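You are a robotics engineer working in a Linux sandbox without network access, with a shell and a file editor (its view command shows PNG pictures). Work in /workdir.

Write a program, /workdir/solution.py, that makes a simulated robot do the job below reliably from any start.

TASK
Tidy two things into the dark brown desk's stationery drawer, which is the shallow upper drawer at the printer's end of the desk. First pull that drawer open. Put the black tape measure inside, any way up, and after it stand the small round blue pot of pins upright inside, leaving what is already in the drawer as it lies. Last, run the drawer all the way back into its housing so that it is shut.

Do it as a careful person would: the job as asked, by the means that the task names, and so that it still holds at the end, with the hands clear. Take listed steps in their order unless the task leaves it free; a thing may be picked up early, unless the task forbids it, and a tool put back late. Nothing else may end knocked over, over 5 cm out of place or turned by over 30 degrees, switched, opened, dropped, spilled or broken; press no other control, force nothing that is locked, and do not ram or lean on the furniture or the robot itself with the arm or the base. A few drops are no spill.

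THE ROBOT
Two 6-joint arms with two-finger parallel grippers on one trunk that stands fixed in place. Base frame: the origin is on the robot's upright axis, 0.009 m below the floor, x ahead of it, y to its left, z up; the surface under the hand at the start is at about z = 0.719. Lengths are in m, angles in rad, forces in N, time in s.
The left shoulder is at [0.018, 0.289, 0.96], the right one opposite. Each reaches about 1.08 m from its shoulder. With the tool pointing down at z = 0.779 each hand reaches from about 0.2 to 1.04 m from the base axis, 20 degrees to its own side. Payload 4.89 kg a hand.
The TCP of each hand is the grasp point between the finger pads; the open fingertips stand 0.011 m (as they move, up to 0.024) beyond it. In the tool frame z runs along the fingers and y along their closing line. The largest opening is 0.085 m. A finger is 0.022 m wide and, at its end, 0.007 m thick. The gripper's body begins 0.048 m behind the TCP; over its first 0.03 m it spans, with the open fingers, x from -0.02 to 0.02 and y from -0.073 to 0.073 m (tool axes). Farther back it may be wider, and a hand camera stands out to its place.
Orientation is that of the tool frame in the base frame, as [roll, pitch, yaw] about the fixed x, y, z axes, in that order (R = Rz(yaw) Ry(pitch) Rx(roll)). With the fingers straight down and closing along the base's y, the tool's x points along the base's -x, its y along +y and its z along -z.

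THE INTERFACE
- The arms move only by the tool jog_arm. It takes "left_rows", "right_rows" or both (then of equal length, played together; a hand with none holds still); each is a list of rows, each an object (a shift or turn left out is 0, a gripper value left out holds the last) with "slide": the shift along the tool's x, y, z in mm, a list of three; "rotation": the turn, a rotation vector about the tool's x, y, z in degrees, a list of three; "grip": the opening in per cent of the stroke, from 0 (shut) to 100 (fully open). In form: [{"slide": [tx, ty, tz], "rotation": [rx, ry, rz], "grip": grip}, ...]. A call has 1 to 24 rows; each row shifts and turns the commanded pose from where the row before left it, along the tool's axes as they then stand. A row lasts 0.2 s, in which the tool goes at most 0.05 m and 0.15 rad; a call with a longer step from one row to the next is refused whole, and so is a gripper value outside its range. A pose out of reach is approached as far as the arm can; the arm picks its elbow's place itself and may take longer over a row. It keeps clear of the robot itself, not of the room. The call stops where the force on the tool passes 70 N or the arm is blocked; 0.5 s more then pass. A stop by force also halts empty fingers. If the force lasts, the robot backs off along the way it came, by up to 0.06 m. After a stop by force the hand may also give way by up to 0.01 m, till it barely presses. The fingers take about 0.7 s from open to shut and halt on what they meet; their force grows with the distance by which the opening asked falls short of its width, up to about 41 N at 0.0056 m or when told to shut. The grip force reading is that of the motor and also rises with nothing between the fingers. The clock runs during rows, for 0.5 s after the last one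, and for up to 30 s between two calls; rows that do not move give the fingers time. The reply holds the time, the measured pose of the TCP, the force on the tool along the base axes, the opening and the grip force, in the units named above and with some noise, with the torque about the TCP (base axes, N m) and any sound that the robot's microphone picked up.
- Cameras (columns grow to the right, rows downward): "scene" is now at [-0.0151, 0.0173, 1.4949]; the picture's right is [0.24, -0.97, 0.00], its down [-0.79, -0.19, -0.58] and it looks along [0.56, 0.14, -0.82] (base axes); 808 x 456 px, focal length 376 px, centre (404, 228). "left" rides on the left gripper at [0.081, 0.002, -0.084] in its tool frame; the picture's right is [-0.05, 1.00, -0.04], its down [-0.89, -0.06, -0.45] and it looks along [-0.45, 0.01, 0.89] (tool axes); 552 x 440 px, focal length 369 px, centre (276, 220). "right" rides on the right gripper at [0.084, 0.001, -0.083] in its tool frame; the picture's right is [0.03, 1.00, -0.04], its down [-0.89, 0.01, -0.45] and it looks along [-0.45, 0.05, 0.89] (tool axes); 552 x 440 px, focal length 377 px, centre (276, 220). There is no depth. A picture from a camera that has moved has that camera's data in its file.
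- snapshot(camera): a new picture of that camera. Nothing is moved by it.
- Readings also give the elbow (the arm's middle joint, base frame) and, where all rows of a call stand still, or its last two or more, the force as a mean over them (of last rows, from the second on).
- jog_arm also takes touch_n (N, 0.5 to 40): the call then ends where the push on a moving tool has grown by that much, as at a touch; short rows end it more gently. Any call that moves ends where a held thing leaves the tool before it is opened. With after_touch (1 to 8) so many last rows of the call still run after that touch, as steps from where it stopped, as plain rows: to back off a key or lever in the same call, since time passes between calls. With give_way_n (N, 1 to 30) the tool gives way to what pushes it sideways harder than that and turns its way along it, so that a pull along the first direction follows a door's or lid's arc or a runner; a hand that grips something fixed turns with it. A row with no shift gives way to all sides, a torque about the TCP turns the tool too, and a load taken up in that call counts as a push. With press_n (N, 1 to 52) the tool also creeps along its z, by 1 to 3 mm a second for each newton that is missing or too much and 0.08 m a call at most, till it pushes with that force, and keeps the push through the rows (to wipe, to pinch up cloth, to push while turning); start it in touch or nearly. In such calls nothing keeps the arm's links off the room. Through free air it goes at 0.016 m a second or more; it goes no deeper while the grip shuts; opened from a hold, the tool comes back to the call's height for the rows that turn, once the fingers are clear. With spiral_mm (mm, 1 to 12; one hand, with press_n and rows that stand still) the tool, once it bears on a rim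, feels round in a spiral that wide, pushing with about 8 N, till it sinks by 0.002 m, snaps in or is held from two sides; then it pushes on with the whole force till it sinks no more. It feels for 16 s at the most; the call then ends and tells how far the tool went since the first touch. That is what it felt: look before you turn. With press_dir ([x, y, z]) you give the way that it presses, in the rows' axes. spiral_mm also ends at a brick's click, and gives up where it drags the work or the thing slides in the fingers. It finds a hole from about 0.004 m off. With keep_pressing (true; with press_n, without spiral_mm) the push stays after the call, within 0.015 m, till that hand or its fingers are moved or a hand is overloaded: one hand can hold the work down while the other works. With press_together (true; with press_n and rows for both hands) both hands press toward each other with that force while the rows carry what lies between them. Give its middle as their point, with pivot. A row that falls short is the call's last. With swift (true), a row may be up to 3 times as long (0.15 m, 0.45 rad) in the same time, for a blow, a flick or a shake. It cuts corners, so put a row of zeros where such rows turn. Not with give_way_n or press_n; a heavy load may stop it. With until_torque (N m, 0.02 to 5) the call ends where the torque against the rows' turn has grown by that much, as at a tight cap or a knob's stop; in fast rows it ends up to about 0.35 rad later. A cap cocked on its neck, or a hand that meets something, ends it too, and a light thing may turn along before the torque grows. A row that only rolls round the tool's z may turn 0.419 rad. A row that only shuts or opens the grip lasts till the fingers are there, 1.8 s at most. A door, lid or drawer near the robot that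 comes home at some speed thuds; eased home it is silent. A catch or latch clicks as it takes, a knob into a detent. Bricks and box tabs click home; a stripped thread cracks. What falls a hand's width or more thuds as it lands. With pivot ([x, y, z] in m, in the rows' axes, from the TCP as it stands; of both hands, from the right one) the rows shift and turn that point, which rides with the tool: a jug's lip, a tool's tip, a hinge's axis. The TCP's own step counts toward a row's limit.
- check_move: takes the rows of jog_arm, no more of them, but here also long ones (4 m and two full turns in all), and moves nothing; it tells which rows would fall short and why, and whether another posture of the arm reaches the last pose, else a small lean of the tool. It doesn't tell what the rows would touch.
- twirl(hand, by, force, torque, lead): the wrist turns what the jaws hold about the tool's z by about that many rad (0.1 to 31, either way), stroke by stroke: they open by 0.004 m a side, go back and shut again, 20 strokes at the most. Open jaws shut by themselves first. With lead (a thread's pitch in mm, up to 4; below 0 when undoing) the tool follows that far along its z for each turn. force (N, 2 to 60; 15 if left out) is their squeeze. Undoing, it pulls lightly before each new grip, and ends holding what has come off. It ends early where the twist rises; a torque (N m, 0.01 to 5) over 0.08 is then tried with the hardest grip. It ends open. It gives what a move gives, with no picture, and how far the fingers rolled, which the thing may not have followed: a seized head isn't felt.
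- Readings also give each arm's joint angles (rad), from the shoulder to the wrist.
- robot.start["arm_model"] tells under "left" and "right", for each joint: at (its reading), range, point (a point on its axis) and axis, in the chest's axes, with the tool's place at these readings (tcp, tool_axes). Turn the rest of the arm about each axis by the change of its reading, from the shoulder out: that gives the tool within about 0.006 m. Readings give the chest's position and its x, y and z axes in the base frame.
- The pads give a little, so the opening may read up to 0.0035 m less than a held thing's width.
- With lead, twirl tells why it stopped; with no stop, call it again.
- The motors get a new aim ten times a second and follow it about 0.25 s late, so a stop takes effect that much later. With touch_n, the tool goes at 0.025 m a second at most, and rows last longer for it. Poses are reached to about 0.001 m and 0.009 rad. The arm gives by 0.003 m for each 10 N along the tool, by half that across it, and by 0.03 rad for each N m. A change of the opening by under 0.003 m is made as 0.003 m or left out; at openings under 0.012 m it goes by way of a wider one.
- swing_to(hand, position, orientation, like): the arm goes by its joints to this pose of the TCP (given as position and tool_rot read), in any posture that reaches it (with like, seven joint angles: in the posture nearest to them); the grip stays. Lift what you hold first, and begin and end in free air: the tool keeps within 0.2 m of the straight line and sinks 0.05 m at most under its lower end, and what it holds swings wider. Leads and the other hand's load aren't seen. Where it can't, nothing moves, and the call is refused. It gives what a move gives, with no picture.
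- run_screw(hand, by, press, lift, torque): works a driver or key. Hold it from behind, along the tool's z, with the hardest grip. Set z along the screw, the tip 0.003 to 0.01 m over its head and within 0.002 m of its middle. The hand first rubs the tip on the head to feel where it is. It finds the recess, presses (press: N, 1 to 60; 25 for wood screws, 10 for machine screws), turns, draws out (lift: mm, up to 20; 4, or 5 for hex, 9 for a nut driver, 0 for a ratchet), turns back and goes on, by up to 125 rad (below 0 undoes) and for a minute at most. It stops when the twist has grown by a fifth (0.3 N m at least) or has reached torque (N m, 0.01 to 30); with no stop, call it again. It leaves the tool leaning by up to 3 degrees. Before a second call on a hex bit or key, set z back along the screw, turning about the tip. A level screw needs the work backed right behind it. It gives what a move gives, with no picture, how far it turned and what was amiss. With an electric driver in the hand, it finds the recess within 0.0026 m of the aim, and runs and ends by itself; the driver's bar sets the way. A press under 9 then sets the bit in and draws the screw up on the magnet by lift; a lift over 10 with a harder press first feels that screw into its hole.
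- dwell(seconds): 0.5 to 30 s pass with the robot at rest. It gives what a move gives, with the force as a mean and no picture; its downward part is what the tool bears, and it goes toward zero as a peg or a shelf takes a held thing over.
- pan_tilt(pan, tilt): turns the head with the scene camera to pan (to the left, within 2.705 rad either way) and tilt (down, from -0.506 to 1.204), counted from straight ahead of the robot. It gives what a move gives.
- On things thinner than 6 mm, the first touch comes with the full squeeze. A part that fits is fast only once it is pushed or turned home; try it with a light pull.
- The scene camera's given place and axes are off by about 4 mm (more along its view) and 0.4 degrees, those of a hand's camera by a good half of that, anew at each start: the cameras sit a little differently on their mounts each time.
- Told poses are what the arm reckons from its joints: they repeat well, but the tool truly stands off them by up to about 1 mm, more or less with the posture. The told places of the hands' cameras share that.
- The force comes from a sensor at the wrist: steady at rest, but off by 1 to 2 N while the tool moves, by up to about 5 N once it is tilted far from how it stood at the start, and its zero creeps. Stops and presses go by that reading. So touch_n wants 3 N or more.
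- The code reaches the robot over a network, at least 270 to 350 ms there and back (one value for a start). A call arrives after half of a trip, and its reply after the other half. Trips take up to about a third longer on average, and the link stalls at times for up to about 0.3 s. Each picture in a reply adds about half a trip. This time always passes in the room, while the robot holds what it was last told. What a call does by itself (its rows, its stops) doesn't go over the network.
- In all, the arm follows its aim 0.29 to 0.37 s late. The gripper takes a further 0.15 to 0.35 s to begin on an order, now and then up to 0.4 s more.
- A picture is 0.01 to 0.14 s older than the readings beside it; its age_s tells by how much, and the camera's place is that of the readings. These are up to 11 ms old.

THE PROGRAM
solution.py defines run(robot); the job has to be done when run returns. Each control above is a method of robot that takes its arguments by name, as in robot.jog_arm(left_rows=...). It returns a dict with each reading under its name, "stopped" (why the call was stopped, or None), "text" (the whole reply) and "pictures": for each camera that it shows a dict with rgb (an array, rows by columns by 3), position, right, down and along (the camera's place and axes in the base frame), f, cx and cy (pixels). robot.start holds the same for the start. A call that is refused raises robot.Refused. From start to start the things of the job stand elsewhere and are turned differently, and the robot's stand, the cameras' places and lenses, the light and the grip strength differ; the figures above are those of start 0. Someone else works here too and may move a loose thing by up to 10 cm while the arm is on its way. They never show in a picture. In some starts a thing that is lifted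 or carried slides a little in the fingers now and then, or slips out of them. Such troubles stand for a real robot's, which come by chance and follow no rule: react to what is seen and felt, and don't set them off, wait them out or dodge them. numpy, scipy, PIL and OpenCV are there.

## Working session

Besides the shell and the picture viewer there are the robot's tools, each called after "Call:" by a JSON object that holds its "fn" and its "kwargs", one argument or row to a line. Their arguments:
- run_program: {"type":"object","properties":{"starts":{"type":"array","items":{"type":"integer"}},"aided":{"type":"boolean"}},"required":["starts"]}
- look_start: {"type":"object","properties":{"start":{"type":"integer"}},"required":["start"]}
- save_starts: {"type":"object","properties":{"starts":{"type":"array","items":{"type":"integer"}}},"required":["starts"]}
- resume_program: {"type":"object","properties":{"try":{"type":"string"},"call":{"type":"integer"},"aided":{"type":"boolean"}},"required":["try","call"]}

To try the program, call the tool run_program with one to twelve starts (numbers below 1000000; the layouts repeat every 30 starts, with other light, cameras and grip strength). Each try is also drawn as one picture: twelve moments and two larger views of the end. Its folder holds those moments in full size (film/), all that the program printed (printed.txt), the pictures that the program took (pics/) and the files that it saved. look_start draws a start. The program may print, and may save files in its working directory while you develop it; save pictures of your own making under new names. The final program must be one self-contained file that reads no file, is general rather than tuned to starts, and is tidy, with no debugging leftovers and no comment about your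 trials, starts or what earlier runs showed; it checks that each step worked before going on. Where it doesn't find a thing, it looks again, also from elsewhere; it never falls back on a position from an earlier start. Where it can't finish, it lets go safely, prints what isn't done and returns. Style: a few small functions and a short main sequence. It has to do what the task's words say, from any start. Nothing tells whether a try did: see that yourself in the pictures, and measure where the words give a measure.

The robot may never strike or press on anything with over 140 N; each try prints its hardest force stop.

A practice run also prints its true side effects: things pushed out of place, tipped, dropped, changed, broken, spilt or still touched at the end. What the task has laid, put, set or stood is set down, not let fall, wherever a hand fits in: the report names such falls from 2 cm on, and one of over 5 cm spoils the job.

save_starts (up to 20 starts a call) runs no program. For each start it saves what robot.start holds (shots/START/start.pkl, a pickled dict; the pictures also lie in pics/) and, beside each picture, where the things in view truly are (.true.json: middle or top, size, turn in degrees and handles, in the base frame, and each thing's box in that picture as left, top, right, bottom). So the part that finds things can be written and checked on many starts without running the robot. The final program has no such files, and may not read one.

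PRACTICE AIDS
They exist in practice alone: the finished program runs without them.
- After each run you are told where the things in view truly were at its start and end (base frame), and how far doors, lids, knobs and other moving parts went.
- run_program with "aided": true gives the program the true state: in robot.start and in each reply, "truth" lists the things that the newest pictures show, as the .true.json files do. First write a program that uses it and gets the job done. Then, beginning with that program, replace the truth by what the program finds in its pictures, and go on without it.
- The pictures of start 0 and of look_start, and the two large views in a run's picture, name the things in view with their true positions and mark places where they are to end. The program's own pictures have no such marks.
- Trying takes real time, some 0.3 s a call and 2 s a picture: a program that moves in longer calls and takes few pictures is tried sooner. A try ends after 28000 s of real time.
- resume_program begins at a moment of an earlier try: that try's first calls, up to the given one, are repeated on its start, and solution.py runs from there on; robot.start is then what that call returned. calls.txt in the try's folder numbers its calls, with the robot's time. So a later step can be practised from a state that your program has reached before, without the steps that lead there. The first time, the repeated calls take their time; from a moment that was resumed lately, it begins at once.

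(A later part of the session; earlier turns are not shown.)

```bash
cd /workdir && cat solution.py | sed -n 460,910p
```

```text
class Drawer:
    """The open drawer: the arm that works it, that arm's grip on it, its inside and its walls."""

    def __init__(self, arm, grip):
        self.arm, self.grip = arm, grip
        front, (right, left) = DRAWER_FRONT + grip[0] - HANDLE[0], DRAWER_SIDES
        low, high = np.array([front, right]), np.array([0.03, left])
        self.inside, self.middle = Surface(DRAWER_FLOOR, low, high, 0.025, -0.08, 0.06, []), (low + high) / 2
        self.boxes = FURNITURE + [((front - 0.065, right, -0.2), (front, left, -0.06)),
                                  ((front, right - 0.03, -0.2), (0, right, -0.07)),
                                  ((front, left, -0.2), (0, left + 0.03, -0.07)),
                                  ((front, right, -0.2), (0, left, DRAWER_FLOOR))]


def fit_bar(pictures, near):
    """Where the pictures show a chrome bar near a place, and a score up to 1. One picture gives no height."""
    bar = grid([0], np.outer([-1, 1], np.linspace(0.014, BAR_LENGTH / 2 - 0.002, 6)).ravel(), [0])
    ends = grid([0], np.outer([-1, 1], BAR_LENGTH / 2 + np.array([0.002, 0.005])).ravel(), [0])

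    def likeness(middles):
        scores = []
        for picture in pictures:
            across = unit(np.cross(near - picture.eye, [0, 1, 0]))
            on = np.vstack([bar + d * across for d in (-0.003, -0.001, 0.001, 0.003)])
            beside = np.vstack([bar + d * across for d in (-0.007, 0.007)] + [ends] * 4)
            wood_on, wood_beside = (picture.sample(picture.wood, middles[..., None, :] + points).mean(-1)
                                    for points in (on, beside))
            scores.append((wood_beside - wood_on) / 2)
        return np.mean(scores, 0)

    free = np.array([1, 1, len(pictures) > 1])
    middles = near + free * grid(np.arange(-0.06, 0.03, 0.003), *[np.arange(-0.024, 0.025, 0.003)] * 2)
    return climb(likeness, middles[np.argmax(likeness(middles))], 0.002 * free)


def find_bar(arm, near, views=((0.36, 0.45), (0.22, 1.2))):
    """Sight the upper drawer's handle from the front, from each (distance, slant)."""
    for aside in (0.0, -0.2, 0.15):
        pictures = []
        for distance, slant in views:
            arm.move(view(near, distance, aside, slant))
            pictures.append(arm.look())
        bar, score = fit_bar(pictures, near)
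        if score > 0.5:
            return bar
    raise Failed("the drawer's handle was not found")


def bar_grip(bar):
    """The pose that pinches the handle: leant under the desk's edge, nearly upright once the drawer is out."""
    return np.r_[bar + [-0.001, 0, 0.001], 0, np.interp(HANDLE[0] - bar[0], (0.04, 0.28), (0.64, 0.06))]


def drawn_out(travel):
    return bar_grip(HANDLE - [travel, 0, 0])


def holds_bar(arm):
    return abs(arm.reading("gripper_width") - BAR_LENGTH) < 0.005


def take_bar(arm, grip):
    """Come down over the handle and pinch it by its ends, trying beside the aim if that misses."""
    for x, y in ((0, 0), (-0.003, 0.005), (-0.003, -0.005), (0.006, 0)):
        aim = shifted(grip, x, y)
        arm.move(shifted(aim, x=-0.015, z=0.025))
        if arm.move(aim, touch_n=5):
            arm.grip(0, give_way_n=4)
            if holds_bar(arm):
                return True
            arm.grip(STROKE)
    return False


def release_bar(arm):
    arm.grip(STROKE)
    arm.move(shifted(arm.pose, x=-0.012, z=0.035))


def run_drawer(arm, grip, travel):
    """Take the handle and run the drawer till it stands that far out, sighting the handle anew if it is lost."""
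    for _ in range(4):
        if take_bar(arm, grip):
            arm.move(np.where([1, 0, 0, 0, 1], drawn_out(travel), arm.pose), speed=0.12, give_way_n=6)
            if holds_bar(arm):
                return
        release_bar(arm)
        grip = bar_grip(find_bar(arm, np.r_[arm.pose[0] + 0.045, HANDLE[1:]], [(0.25, 0.7)]))
    raise Failed("the drawer's handle could not be held")


def longest_pull(arm):
    """How far an arm can draw the drawer out and still lift its hand away."""
    travels = np.linspace(0.03, DRAWER_TRAVEL, 58)
    way = np.array([drawn_out(travel + 0.012) for travel in travels])
    return travels[np.minimum.accumulate(arm.room_to_rise(way, FURNITURE)) > 0.005].max(initial=0)


def open_drawer(body):
    """Pull the drawer out with the arm that can draw it farthest, and see what lies in it."""
    arm = body.use(max(body.arms, key=longest_pull))
    bar = find_bar(arm, HANDLE)
    body.frame.move((bar - HANDLE) * [0, 1, 1])
    run_drawer(arm, bar_grip(np.r_[bar[0], HANDLE[1:]]), longest_pull(arm))
    drawer = Drawer(arm, arm.pose)
    release_bar(arm)
    if drawer.grip[0] > -0.25:
        raise Failed("the drawer did not open")
    for aside in (-0.07, 0.07):
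        picture = body.look_down_at((*drawer.middle + [0.03, aside], DRAWER_FLOOR), 0.27)
        drawer.inside.contents.append(clutter(picture, drawer.inside))
    return drawer


def shut_drawer(body, drawer):
    """Push the drawer back by its handle, ease it home till it bears on its stop, and see that it stays."""
    arm, grip = body.use(drawer.arm), bar_grip(np.r_[drawer.grip[:2] + [0.005, 0], HANDLE[2]])
    if not arm.travel(above(grip)):
        raise Failed("the drawer's handle could not be reached")
    for _ in range(3):
        run_drawer(arm, grip, 0.016)
        arm.move(shifted(arm.pose, x=0.05), speed=0.006, touch_n=14)
        release_bar(arm)
        bar = find_bar(arm, HANDLE)
        if bar[0] > HANDLE[0] - 0.01:
            arm.rise()
            return
        grip = bar_grip(bar)
    raise Failed("the drawer did not go all the way in")


# ---------------------------------------------------------------- finding the things

def rings(*levels):
    """Points round an upright axis, for each (radius, height)."""
    return np.array([(r * np.cos(a), r * np.sin(a), z) for r, z in levels for a in YAWS])


def on_side(points, height):
    """An upright shape laid over with its top toward x and its axis at a height."""
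    return points[:, ::-1] + [-0.019, 0, height]


def placed(points, place, level):
    return points @ about_z(place[2]).T + [*place[:2], level]


CASE = np.vstack([grid([-half, half], [-0.015, 0.015], [height]) for half, height in
                  ((0.036, 0), (0.035, 0.034), (0.032, 0.049), (0.024, 0.061), (0.01, 0.068))])
CLIP = grid([-0.012, 0.012], [0.016], [0.015, 0.055])
JAR = [("blue", rings((0.02, 0.0), (0.02, 0.01))), ("label", rings((0.02, 0.01), (0.02, 0.022))),
       ("blue", rings((0.02, 0.022), (0.02, 0.031), (0.0125, 0.037))),
       ("white", rings((0.0125, 0.037), (0.0125, 0.045)))]

TAPE = Thing("tape measure", 0.04, [
    Lie(1.0, [("dark", CASE), ("label", CLIP), ("label", CLIP * [1, -1, 1])], 0.033,
        [(half + off, 0.035 + 0.05 * abs(off), 0) for half in (0, np.pi) for off in (-0.4, -0.2, 0, 0.2, 0.4)]
        + [(half + off, 0.07 + 0.03 * abs(off), 0) for half in (-np.pi / 2, np.pi / 2) for off in (-0.12, 0, 0.12)]),
    Lie(0.95, [("dark", CASE[:, [0, 2, 1]] + [0, -0.034, 0.016]), ("white", rings((0.024, 0.031)))], 0.016,
        [(quarter + off, 0.07 + 0.03 * abs(off), 0) for quarter in YAWS[::6] for off in (-0.15, 0, 0.15)])])
POT = Thing("pot of pins", 0.021, [
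    Lie(1.0, JAR, 0.022, [(yaw, 0.04, 0) for yaw in YAWS]),
    Lie(0.87, [(colour, on_side(points, 0.02)) for colour, points in JAR], 0.022,
        [(0, 0.04, np.pi / 2), (np.pi, 0.04, -np.pi / 2)]),
    Lie(0.8, [(colour, 0.045 * UP - points) for colour, points in JAR[::-1]], 0.026,
        [(yaw, 0.04, righting) for yaw in YAWS for righting in (np.pi / 2, -np.pi / 2)])])


def surface_pixels(picture, surface):
    """Where each pixel's ray meets a surface's level, and whether that is on the surface."""
    ground = picture.on_level(np.dstack(np.indices(picture.wood.shape)[::-1]), surface.level)[..., :2]
    return ground, np.all((ground > surface.low) & (ground < surface.high), -1)


def colours(picture, surface, on_surface):
    """How well each pixel suits the colours of the things, from -1 to 1."""
    plain = -woodiness(picture.warmth - surface.cast)
    blue = np.nan_to_num(np.clip((surface.cast - picture.warmth - 0.17) / 0.2, 0, 1))
    bright = np.clip((picture.light - np.median(picture.light[on_surface]) - surface.black) / 0.2, 0, 1)
    pink = np.clip((picture.redness - np.median(picture.redness[on_surface])) / 0.1, 0, 1)
    layers = {"dark": np.minimum(plain, 1 - 2 * np.max([blue, bright, pink], 0)),
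              "blue": np.minimum(plain, 1.3 * blue - 0.3),
              "label": np.minimum(0.5 + 0.5 * plain, 1 - 2 * blue),
              "white": np.minimum(plain, 0.6 + 0.4 * bright - 1.6 * blue)}
    return {name: np.where(on_surface | (blue > 0), layer, layer.clip(max=0.3)) for name, layer in layers.items()}


def paint(canvas, pixels, value):
    """Fill the outline of a convex shape."""
    return cv2.fillConvexPoly(canvas, cv2.convexHull(np.int32(16 * pixels.clip(-4000, 4000))), value, shift=4)


def fit_lie(picture, layers, lie, pixel, level):
    """Fit a thing, lying one way, to the colours round a pixel.

    Returns the area that it explains, weighed by its odds, a score up to 1 and (x, y, yaw).
    """
    middle = picture.on_level(pixel, level + 0.028)
    size = 0.09 * picture.focal / np.linalg.norm(middle - picture.eye)
    zoom = 80 / size
    crops = [cv2.warpAffine(layers[colour], zoom * np.c_[np.eye(2), size - pixel], (160, 160))
             for colour, _ in lie.parts]

    def drawn(place):
        canvas = np.zeros((160, 160), np.uint8)
        for index, (_, points) in enumerate(lie.parts, 1):
            paint(canvas, zoom * (picture.project(placed(points, place, level)) + size - pixel), index)
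        return canvas

    def gain(place):
        parts = drawn(place)
        return sum(crop[parts == index].sum() for index, crop in enumerate(crops, 1))

    guesses = sorted(grid(*middle[:2, None] + [-0.01, 0, 0.01], YAWS), key=gain)[-4:]
    place, best = max((climb(gain, guess, [0.006, 0.006, 0.15]) for guess in guesses), key=lambda fit: fit[1])
    away = ndimage.distance_transform_edt(drawn(place) == 0)
    return lie.odds * best, (best / max(np.sum(away == 0), 1) - crops[0][(away > 2) & (away < 8)].mean()) / 2, place


def doubt(place, surface):
    """What a sighting's score loses for lying in the hutch, or where something else is known to lie."""
    return 1.0 * (place[0] > HUTCH_FRONT) + 0.15 * (gap(np.r_[place[:2], surface.level], [], surface.contents) < 0.004)


def spot(picture, thing, surface, least):
    """The best sighting of a thing on a surface, if its score is over the least."""
    on_surface = surface_pixels(picture, surface)[1]
    if not on_surface.any():
        return None
    layers = colours(picture, surface, on_surface)
    mask = ndimage.binary_opening((layers[thing.lies[0].parts[0][0]] > 0.5) & on_surface, np.ones((2, 2)))
    _, _, stats, middles = cv2.connectedComponentsWithStats(np.uint8(ndimage.binary_closing(mask, iterations=4)))
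    fits = [max(((*fit_lie(picture, layers, lie, middles[blob], surface.level), lie) for lie in thing.lies), key=first)
            for blob in 1 + np.argsort(-stats[1:, 4])[:6] if stats[blob, 4] > 40]
    fits = [(score - doubt(place, surface), place, lie) for _, score, place, lie in fits]
    score, place, lie = max(fits, key=first, default=(0, None, None))
    if score < least:
        return None
    outline = picture.project(placed(np.vstack([points for _, points in lie.parts]), place, surface.level))
    own = paint(np.zeros(mask.shape, np.uint8), outline, 1) > 0
    return Sighting(score, lie, place, surface, clutter(picture, surface, own))


def clutter(picture, surface, apart=False):
    """What else lies on a surface. Glare on the polished desk is told from things by its soft edge."""
    ground, on_surface = surface_pixels(picture, surface)
    if surface is DESK:
        mask = (picture.wood < 0) & (ndimage.morphological_gradient(picture.wood, 5) > 1.3)
    else:
        mask = picture.warmth < 0.5 * np.nanmedian(picture.warmth[on_surface])
        mask |= picture.redness > np.median(picture.redness[on_surface]) + 0.15
        mask |= ndimage.black_tophat(picture.light, 11) > 0.55
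    apart = ndimage.binary_dilation(np.isnan(picture.warmth) | apart, iterations=12)
    blobs = ndimage.label(ndimage.binary_fill_holes(mask & on_surface) & ~apart, np.ones((3, 3)))[0]
    mask = (blobs > 0) & (np.bincount(blobs.ravel())[blobs] > 25)
    return cKDTree(np.unique(np.round(ground[mask] / 0.003), axis=0) * 0.003), surface.level + surface.clutter_height


def search(body, thing, drawer, last=None):
    """Look for a thing where it last was, over the desk and in the drawer, and make sure of it from close by."""
    places = [(0.22, 0.24), (0.22, 0.52), (0.33, 0.34), (0.31, 0.1),
              (0.08, 0.14), (0.09, 0.42), (0.3, 0.72), (0.12, 0.9)]
    if last is not None:
        places = [last[:2], *places[:2], drawer.middle, *places[2:], drawer.middle + [0.1, 0]]
    for height, least in ((0.45, 0.7), (0.36, 0.63)):
        for place in places:
            surface = DESK if place[0] > 0 else drawer.inside
            picture = body.look_down_at((*place, surface.level), height if surface is DESK else 0.26)
            seen = spot(picture, thing, surface, 0.52)
            if seen:
                seen = spot(body.look_down_at((*seen.place[:2], surface.level), 0.26), thing, surface, least)
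            if seen:
                return seen
    raise Failed(f"the {thing.name} was not found")


# ---------------------------------------------------------------- moving the things

def gripping(points, yaws, lean):
    """Poses that have given points between the pads, just beyond the tool's centre point."""
    poses = np.array([[*point, yaw, lean] for point in points for yaw in yaws])
    poses[:, :3] -= 0.008 * tool_axes(poses)[..., 2]
    return poses


def opening_for(width):
    return min(width + 0.028, STROKE)


def shortfall(room, wanted=0.012):
    """The cost of having less room than wanted; endless where there is next to none."""
    return np.where(room > 0.002, 300 * np.maximum(wanted - room, 0), np.inf)


def free_spots(thing, surface, boxes, lying):
    """The places on a surface with most room round the thing, and that room."""
    spots = grid(*map(np.arange, surface.low, surface.high, (0.015, 0.015)), [surface.level + 0.02])
    walls = [(low, high) for low, high in boxes if high[2] > surface.level]
    room = gap(spots, walls, lying) - thing.radius
    best = np.argsort(-room)[:40]
    return spots[best, :2], room[best]


def carrying_way(pick, place):
    """From above one pose to above another, keeping over the desk or the drawer and never over the floor."""
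    middle, (outer, inner) = (pick + place) / 2, sorted((pick, place), key=first)
    if outer[0] < 0 < inner[0]:
        middle[:2] = min(inner[0], 0.1), outer[1]
    return above(np.array([pick, middle, place]))


def plans(arm, thing, seen, grips, surface, boxes, lying):
    """Ever better ways for an arm to take a thing and set it on a surface, clear of what is lying there."""
    spots, margins = free_spots(thing, surface, boxes, lying)
    height, (x, y, yaw), best = seen.lie.grip_height, seen.place, np.inf
    for lean in sorted(np.arange(-1.2, 0.81, 0.1), key=abs):
        for width, righting in sorted({grip[1:] for grip in grips}):
            turns, opening = [yaw + grip[0] for grip in grips if grip[1:] == (width, righting)], opening_for(width)
            picks = arm.unwound(gripping([(x, y, seen.surface.level + height)], turns, lean))
            pick_cost = shortfall(arm.room_to_rise(picks, boxes, [seen.clutter], opening))
            pick_cost += abs(lean) + 30 * width + 0.1 * np.abs(picks[:, 3:] - arm.pose[3:]).sum(1) + 0.5 * arm.parked
            if pick_cost.min() >= best:
                continue
            places = arm.unwound(gripping(np.c_[spots, [surface.level + height] * len(spots)], YAWS, lean + righting))
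            place_cost = shortfall(arm.room_to_rise(places, boxes, lying, opening))
            place_cost += np.repeat(shortfall(margins, 0.025) / 3, len(YAWS))
            cost = pick_cost[:, None] + place_cost + 0.1 * np.abs(picks[:, None, 3] - places[:, 3])
            for i, j in zip(*np.unravel_index(np.argsort(cost, axis=None)[:60:3], cost.shape)):
                if cost[i, j] < best and arm.room_on_way(carrying_way(picks[i], places[j])) > 0:
                    best = cost[i, j]
                    yield Plan(best, arm, width, picks[i], places[j])


def best_plan(body, *problem):
    return min((plan for arm in body.arms for plan in plans(arm, *problem)), key=first, default=None)


def fallen_over(seen):
    return any(righting for _, _, righting in seen.lie.grips)


def next_step(body, thing, seen, drawer):
    """A plan into the drawer; for a thing that is awkward to reach or needs righting, to a handy spot on the desk."""
    if not fallen_over(seen):
        lying = [*drawer.inside.contents, seen.clutter]
        plan = best_plan(body, thing, seen, seen.lie.grips, drawer.inside, drawer.boxes, lying)
        if plan or seen.surface is drawer.inside:
            return plan
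    lying = [clutter(body.look_down_at((*(HANDY.low + HANDY.high) / 2, 0), 0.45), DESK)]
    as_it_lies = [(yaw, width, 0) for yaw, width, _ in seen.lie.grips]
    return (best_plan(body, thing, seen, seen.lie.grips, HANDY, drawer.boxes, lying)
            or best_plan(body, thing, seen, as_it_lies, HANDY, drawer.boxes, lying))


def holding(arm):
    return 0.026 < arm.reading("gripper_width") < STROKE - 0.004


def take(arm, pick, width):
    """Come down round a thing and grip it; returns whether it lies between the pads as it should."""
    arm.grip(opening_for(width))
    if arm.move(pick, touch_n=5) and 0.027 < arm.grip(0) < width + 0.008:
        return True
    withdraw(arm, width)
    return False


def withdraw(arm, width):
    arm.grip(opening_for(width))
    arm.move(shifted(arm.pose, z=0.06), speed=0.08)
    arm.rise()
    arm.grip(STROKE)


def bring(arm, place):
    """Bring a held thing to a place and lower it till it bears; returns whether it got there in the hand."""
    way = *carrying_way(arm.pose, place), shifted(place, z=0.035)
    return (all(arm.move(pose, speed=0.15) and holding(arm) for pose in way)
            and not arm.move(shifted(place, z=-0.02), speed=0.019, touch_n=5) and holding(arm) and not arm.blocked)


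def carry(arm, pick, place, width):
    """Set a held thing down at its place, or else back where it was; returns whether it got to its place."""
    arrived = bring(arm, place)
    if not arrived and holding(arm) and not bring(arm, pick) and holding(arm):
        raise Failed(f"the {arm.name} arm is blocked")
    withdraw(arm, width)
    return arrived


def unmoved(one, other):
    return other is not None and np.linalg.norm(one.place[:2] - other.place[:2]) < 0.012


def transfer(body, thing, seen, plan, again):
    """Carry out a plan, unless a last look shows the thing gone; returns whether it was set down as planned.

    On going for a thing again at the same place, the hand aims a little differently.
    """
    _, arm, width, pick, place = plan
    if again:
        pick = shifted(pick, *body.aside / 5)
    return (body.use(arm).travel(above(pick))
            and (again or unmoved(seen, spot(arm.look(), thing, seen.surface, 0.5)))
            and take(arm, pick, width) and carry(arm, pick, place, width))


def put_away(body, thing, drawer):
    """Move a thing into the drawer, over again if it was moved or slipped, till it is seen to stand there."""
    before, seen = None, search(body, thing, drawer)
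    for _ in range(12):
        plan = next_step(body, thing, seen, drawer)
        settled = not plan or transfer(body, thing, seen, plan, again=unmoved(seen, before))
        before, seen = seen, search(body, thing, drawer, plan.arm.pose if plan else seen.place)
        if settled and seen.surface is drawer.inside and not fallen_over(seen):
            low, high = seen.place[:2] - thing.radius, seen.place[:2] + thing.radius
            drawer.boxes.append(((*low, DRAWER_FLOOR), (*high, DRAWER_FLOOR + 0.07)))
            drawer.inside.contents.append(seen.clutter)
            return
    raise Failed(f"the {thing.name} could not be put in the drawer")


def let_go(body):
    """Lower whatever a hand still holds till it bears, open the hands and draw them clear."""
    for arm in body.arms:
        if holding(arm):
            arm.move(shifted(arm.pose, z=-0.3), speed=0.025, touch_n=4)
        arm.grip(STROKE)
        arm.rise()


def run(robot):
    body = Body(robot)
    to_do = ["open the drawer", "put the tape measure in", "stand the pot of pins in", "shut the drawer"]
    try:
        find_desk(body)
        drawer = open_drawer(body)
        to_do.pop(0)
        for thing in (TAPE, POT):
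            put_away(body, thing, drawer)
            to_do.pop(0)
        shut_drawer(body, drawer)
        print("Done: both things are in the drawer, and it is shut.")
    except (Failed, robot.Refused) as trouble:
        print(f"Stopped, as {trouble}. Not done: {', '.join(to_do)}.")
        let_go(body)
```

View /workdir/runs/037_start303/film.png

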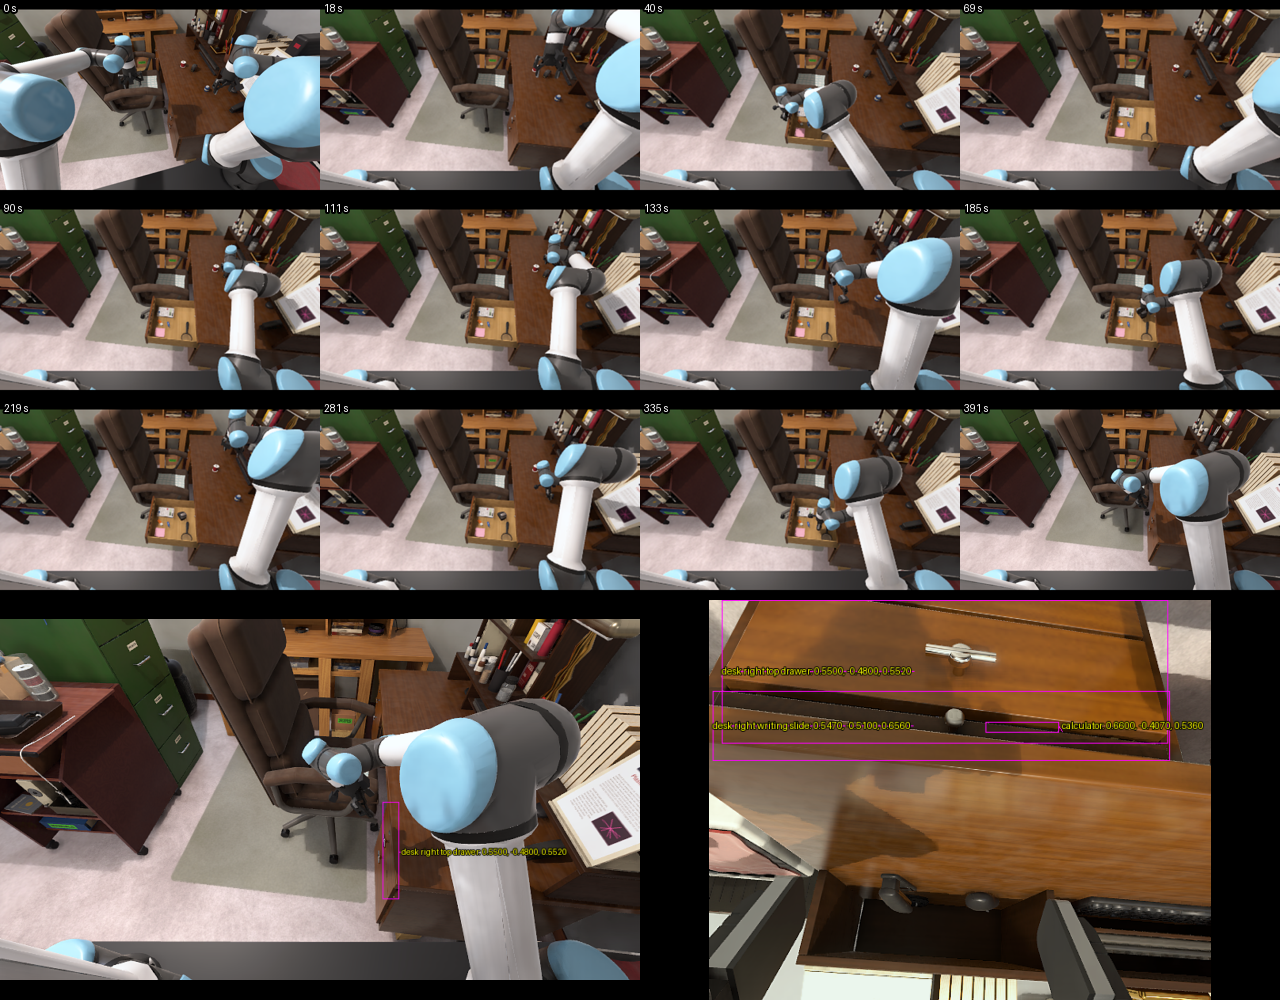

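```bash
cd /workdir && cut -c1-170 runs/037_start303/calls.txt | sed -n 1,200p
```

```text
1 4.5 s jog_arm
2 10.0 s jog_arm
3 10.4 s snapshot
4 11.0 s snapshot
5 12.8 s pan_tilt
6 13.1 s snapshot
7 17.8 s jog_arm
8 18.3 s snapshot
9 24.1 s jog_arm
10 24.5 s snapshot
11 27.7 s jog_arm
12 28.1 s snapshot
13 30.1 s jog_arm
14 32.2 s jog_arm
15 34.6 s jog_arm
16 40.2 s jog_arm
17 42.7 s jog_arm
18 44.1 s jog_arm
19 46.6 s jog_arm
20 50.2 s jog_arm
21 50.6 s snapshot
22 53.2 s jog_arm
23 53.6 s snapshot
24 57.6 s jog_arm
25 58.0 s snapshot
26 61.6 s jog_arm
27 62.0 s snapshot
28 68.8 s jog_arm
29 74.6 s jog_arm
30 77.0 s jog_arm
31 77.4 s snapshot
32 82.5 s jog_arm
33 82.9 s snapshot
34 85.5 s jog_arm
35 89.5 s jog_arm
36 91.3 s jog_arm
37 93.4 s jog_arm
38 95.4 s jog_arm
39 97.6 s jog_arm
40 99.3 s jog_arm
41 101.8 s jog_arm
42 102.2 s snapshot
43 105.7 s jog_arm
44 106.1 s snapshot
45 111.1 s jog_arm
46 112.7 s jog_arm
47 116.7 s jog_arm
48 118.4 s jog_arm
49 120.2 s jog_arm
50 125.6 s jog_arm
51 127.5 s jog_arm
52 129.5 s jog_arm
53 131.7 s jog_arm
54 133.4 s jog_arm
55 136.3 s jog_arm
56 136.7 s snapshot
57 139.7 s jog_arm
58 140.1 s snapshot
59 164.6 s jog_arm
60 165.0 s snapshot
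61 166.6 s jog_arm
62 171.2 s jog_arm
63 173.4 s jog_arm
64 175.4 s jog_arm
65 178.4 s jog_arm
66 181.4 s jog_arm
67 184.8 s jog_arm
68 188.4 s jog_arm
69 190.0 s jog_arm
70 192.1 s jog_arm
71 194.7 s jog_arm
72 195.9 s jog_arm
73 198.1 s jog_arm
74 198.5 s snapshot
75 200.8 s jog_arm
76 201.2 s snapshot
77 206.0 s jog_arm
78 206.3 s snapshot
79 210.8 s jog_arm
80 216.6 s jog_arm
81 219.2 s jog_arm
82 219.5 s snapshot
83 223.4 s jog_arm
84 223.8 s snapshot
85 227.8 s jog_arm
86 228.1 s snapshot
87 230.5 s jog_arm
88 234.9 s jog_arm
89 237.3 s jog_arm
90 239.4 s jog_arm
91 240.7 s jog_arm
92 242.7 s jog_arm
93 244.8 s jog_arm
94 246.4 s jog_arm
95 248.8 s jog_arm
96 249.2 s snapshot
97 252.8 s jog_arm
98 253.2 s snapshot
99 257.4 s jog_arm
100 257.8 s snapshot
101 265.8 s jog_arm
102 271.6 s jog_arm
103 273.8 s jog_arm
104 274.1 s snapshot
105 276.8 s jog_arm
106 281.2 s jog_arm
107 283.6 s jog_arm
108 285.5 s jog_arm
109 288.5 s jog_arm
110 291.7 s jog_arm
111 293.3 s jog_arm
112 297.2 s jog_arm
113 299.1 s jog_arm
114 301.3 s jog_arm
115 302.8 s jog_arm
116 304.3 s jog_arm
117 307.1 s jog_arm
118 307.5 s snapshot
119 310.7 s jog_arm
120 311.1 s snapshot
121 315.1 s jog_arm
122 315.5 s snapshot
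123 318.2 s jog_arm
124 322.6 s jog_arm
125 325.0 s jog_arm
126 326.9 s jog_arm
127 328.5 s jog_arm
128 331.3 s jog_arm
129 334.7 s jog_arm
130 338.6 s jog_arm
131 340.4 s jog_arm
132 342.6 s jog_arm
133 345.1 s jog_arm
134 346.9 s jog_arm
135 349.1 s jog_arm
136 349.5 s snapshot
137 352.2 s jog_arm
138 352.6 s snapshot
139 356.9 s jog_arm
140 359.5 s jog_arm
141 361.6 s jog_arm
142 364.0 s jog_arm
143 369.4 s jog_arm
144 375.2 s jog_arm
145 377.8 s jog_arm
146 380.2 s jog_arm
147 381.6 s jog_arm
148 384.4 s jog_arm
149 384.8 s snapshot
150 388.0 s jog_arm
151 388.4 s snapshot
152 391.0 s jog_arm
```

```bash
cd /workdir && ls dev && cat > /tmp/sheet.py <<'EOF'
import sys,glob,os
from PIL import Image, ImageDraw
d=sys.argv[1]; lo=int(sys.argv[2]) if len(sys.argv)>2 else 0; hi=int(sys.argv[3]) if len(sys.argv)>3 else 9999
fs=[f for f in sorted(glob.glob(d+'/pics/*.png')) if lo<=int(os.path.basename(f)[:3])<=hi and 'scene' not in f]
cols=5; w,h=331,264
rows=(len(fs)+cols-1)//cols
S=Image.new('RGB',(cols*w,rows*h))
for i,f in enumerate(fs):
    im=Image.open(f).convert('RGB').resize((w,h))
    ImageDraw.Draw(im).text((4,4),os.path.basename(f),fill=(255,255,0))
    S.paste(im,((i%cols)*w,(i//cols)*h))
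S.save('/tmp/sheet.png'); print(len(fs))
EOF
python3 /tmp/sheet.py runs/037_start303 27 170
```

```text
build.sh
data.py
ed.py
fake.py
fitdims.py
geo.py
lib.py
maps.pkl
mont.py
motion.py
p1.py
p2.py
p3.py
p4.py
rep.py
replay.py
spy.py
stands.py
t2.py
t_all.py
t_corner.py
t_plan.py
t_spot.py
tab.py
v_layer.py
wrap.py
x_drop.py
26
```

View /tmp/sheet.png

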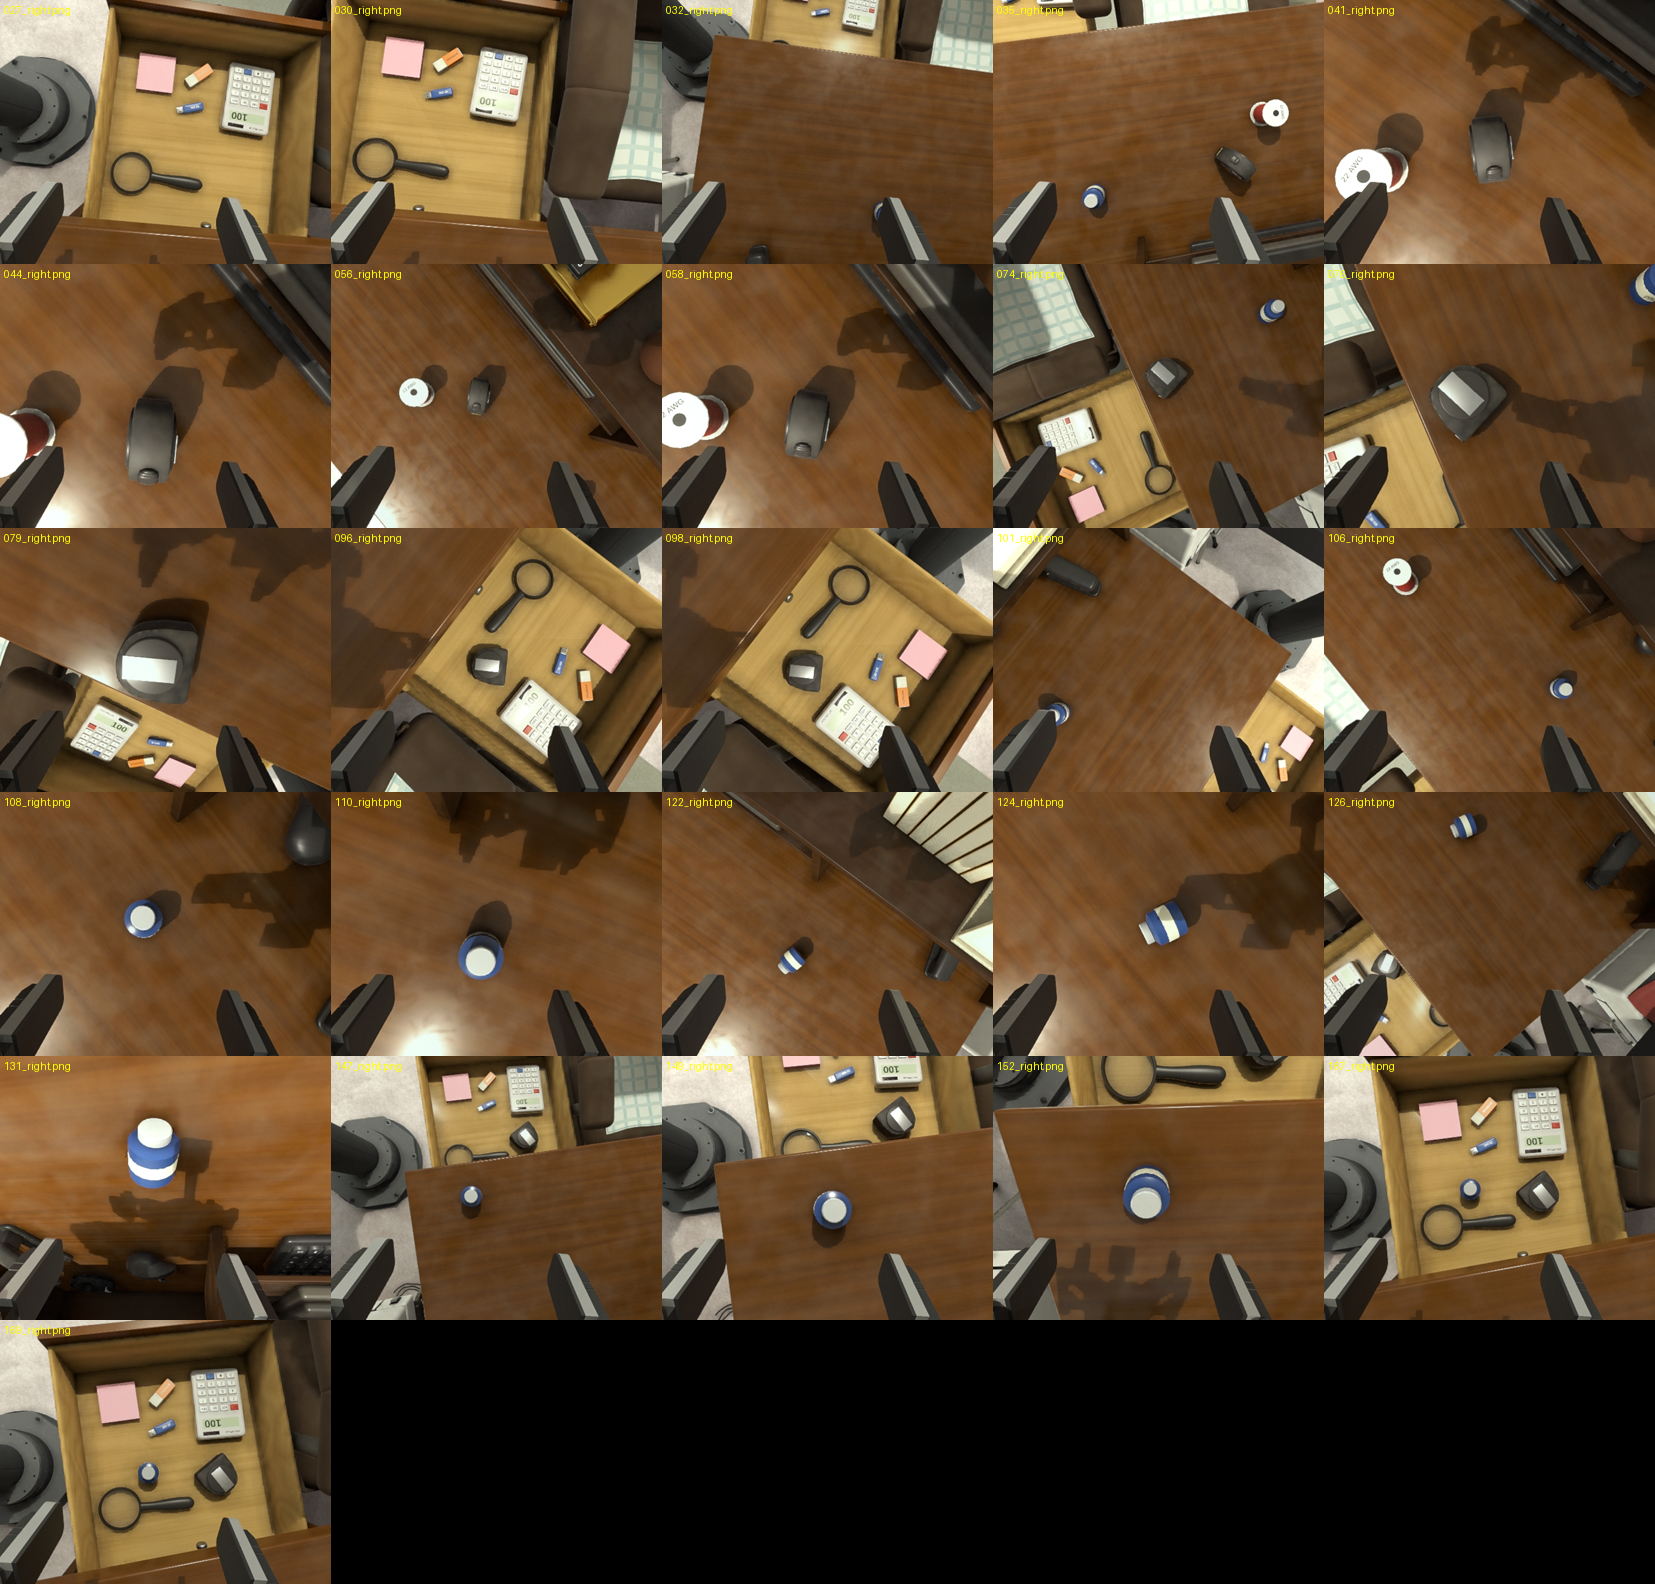

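```bash
cd /workdir && python3 /tmp/sheet.py runs/037_start304 25 125 && cp /tmp/sheet.png /tmp/s304.png && cat > /tmp/ends.py <<'EOF'
import sys,glob,os,json
from PIL import Image, ImageDraw
import numpy as np
ds=sorted(glob.glob('/workdir/runs/'+sys.argv[1]+'_start*'))
w,h=414,330; cols=4
tiles=[]
for d in ds:
    fs=[f for f in sorted(glob.glob(d+'/pics/*.png')) if 'scene' not in f]
    im=Image.open(fs[-3]).convert('RGB').resize((w,h))
    ImageDraw.Draw(im).text((4,4),os.path.basename(d)+' '+os.path.basename(fs[-3])+f' n={len(fs)}',fill=(255,0,255))
    tiles.append(im)
rows=(len(tiles)+cols-1)//cols
S=Image.new('RGB',(cols*w,rows*h))
for i,im in enumerate(tiles): S.paste(im,((i%cols)*w,(i//cols)*h))
S.save('/tmp/ends.png')
EOF
python3 /tmp/ends.py 037
```

```text
17
```

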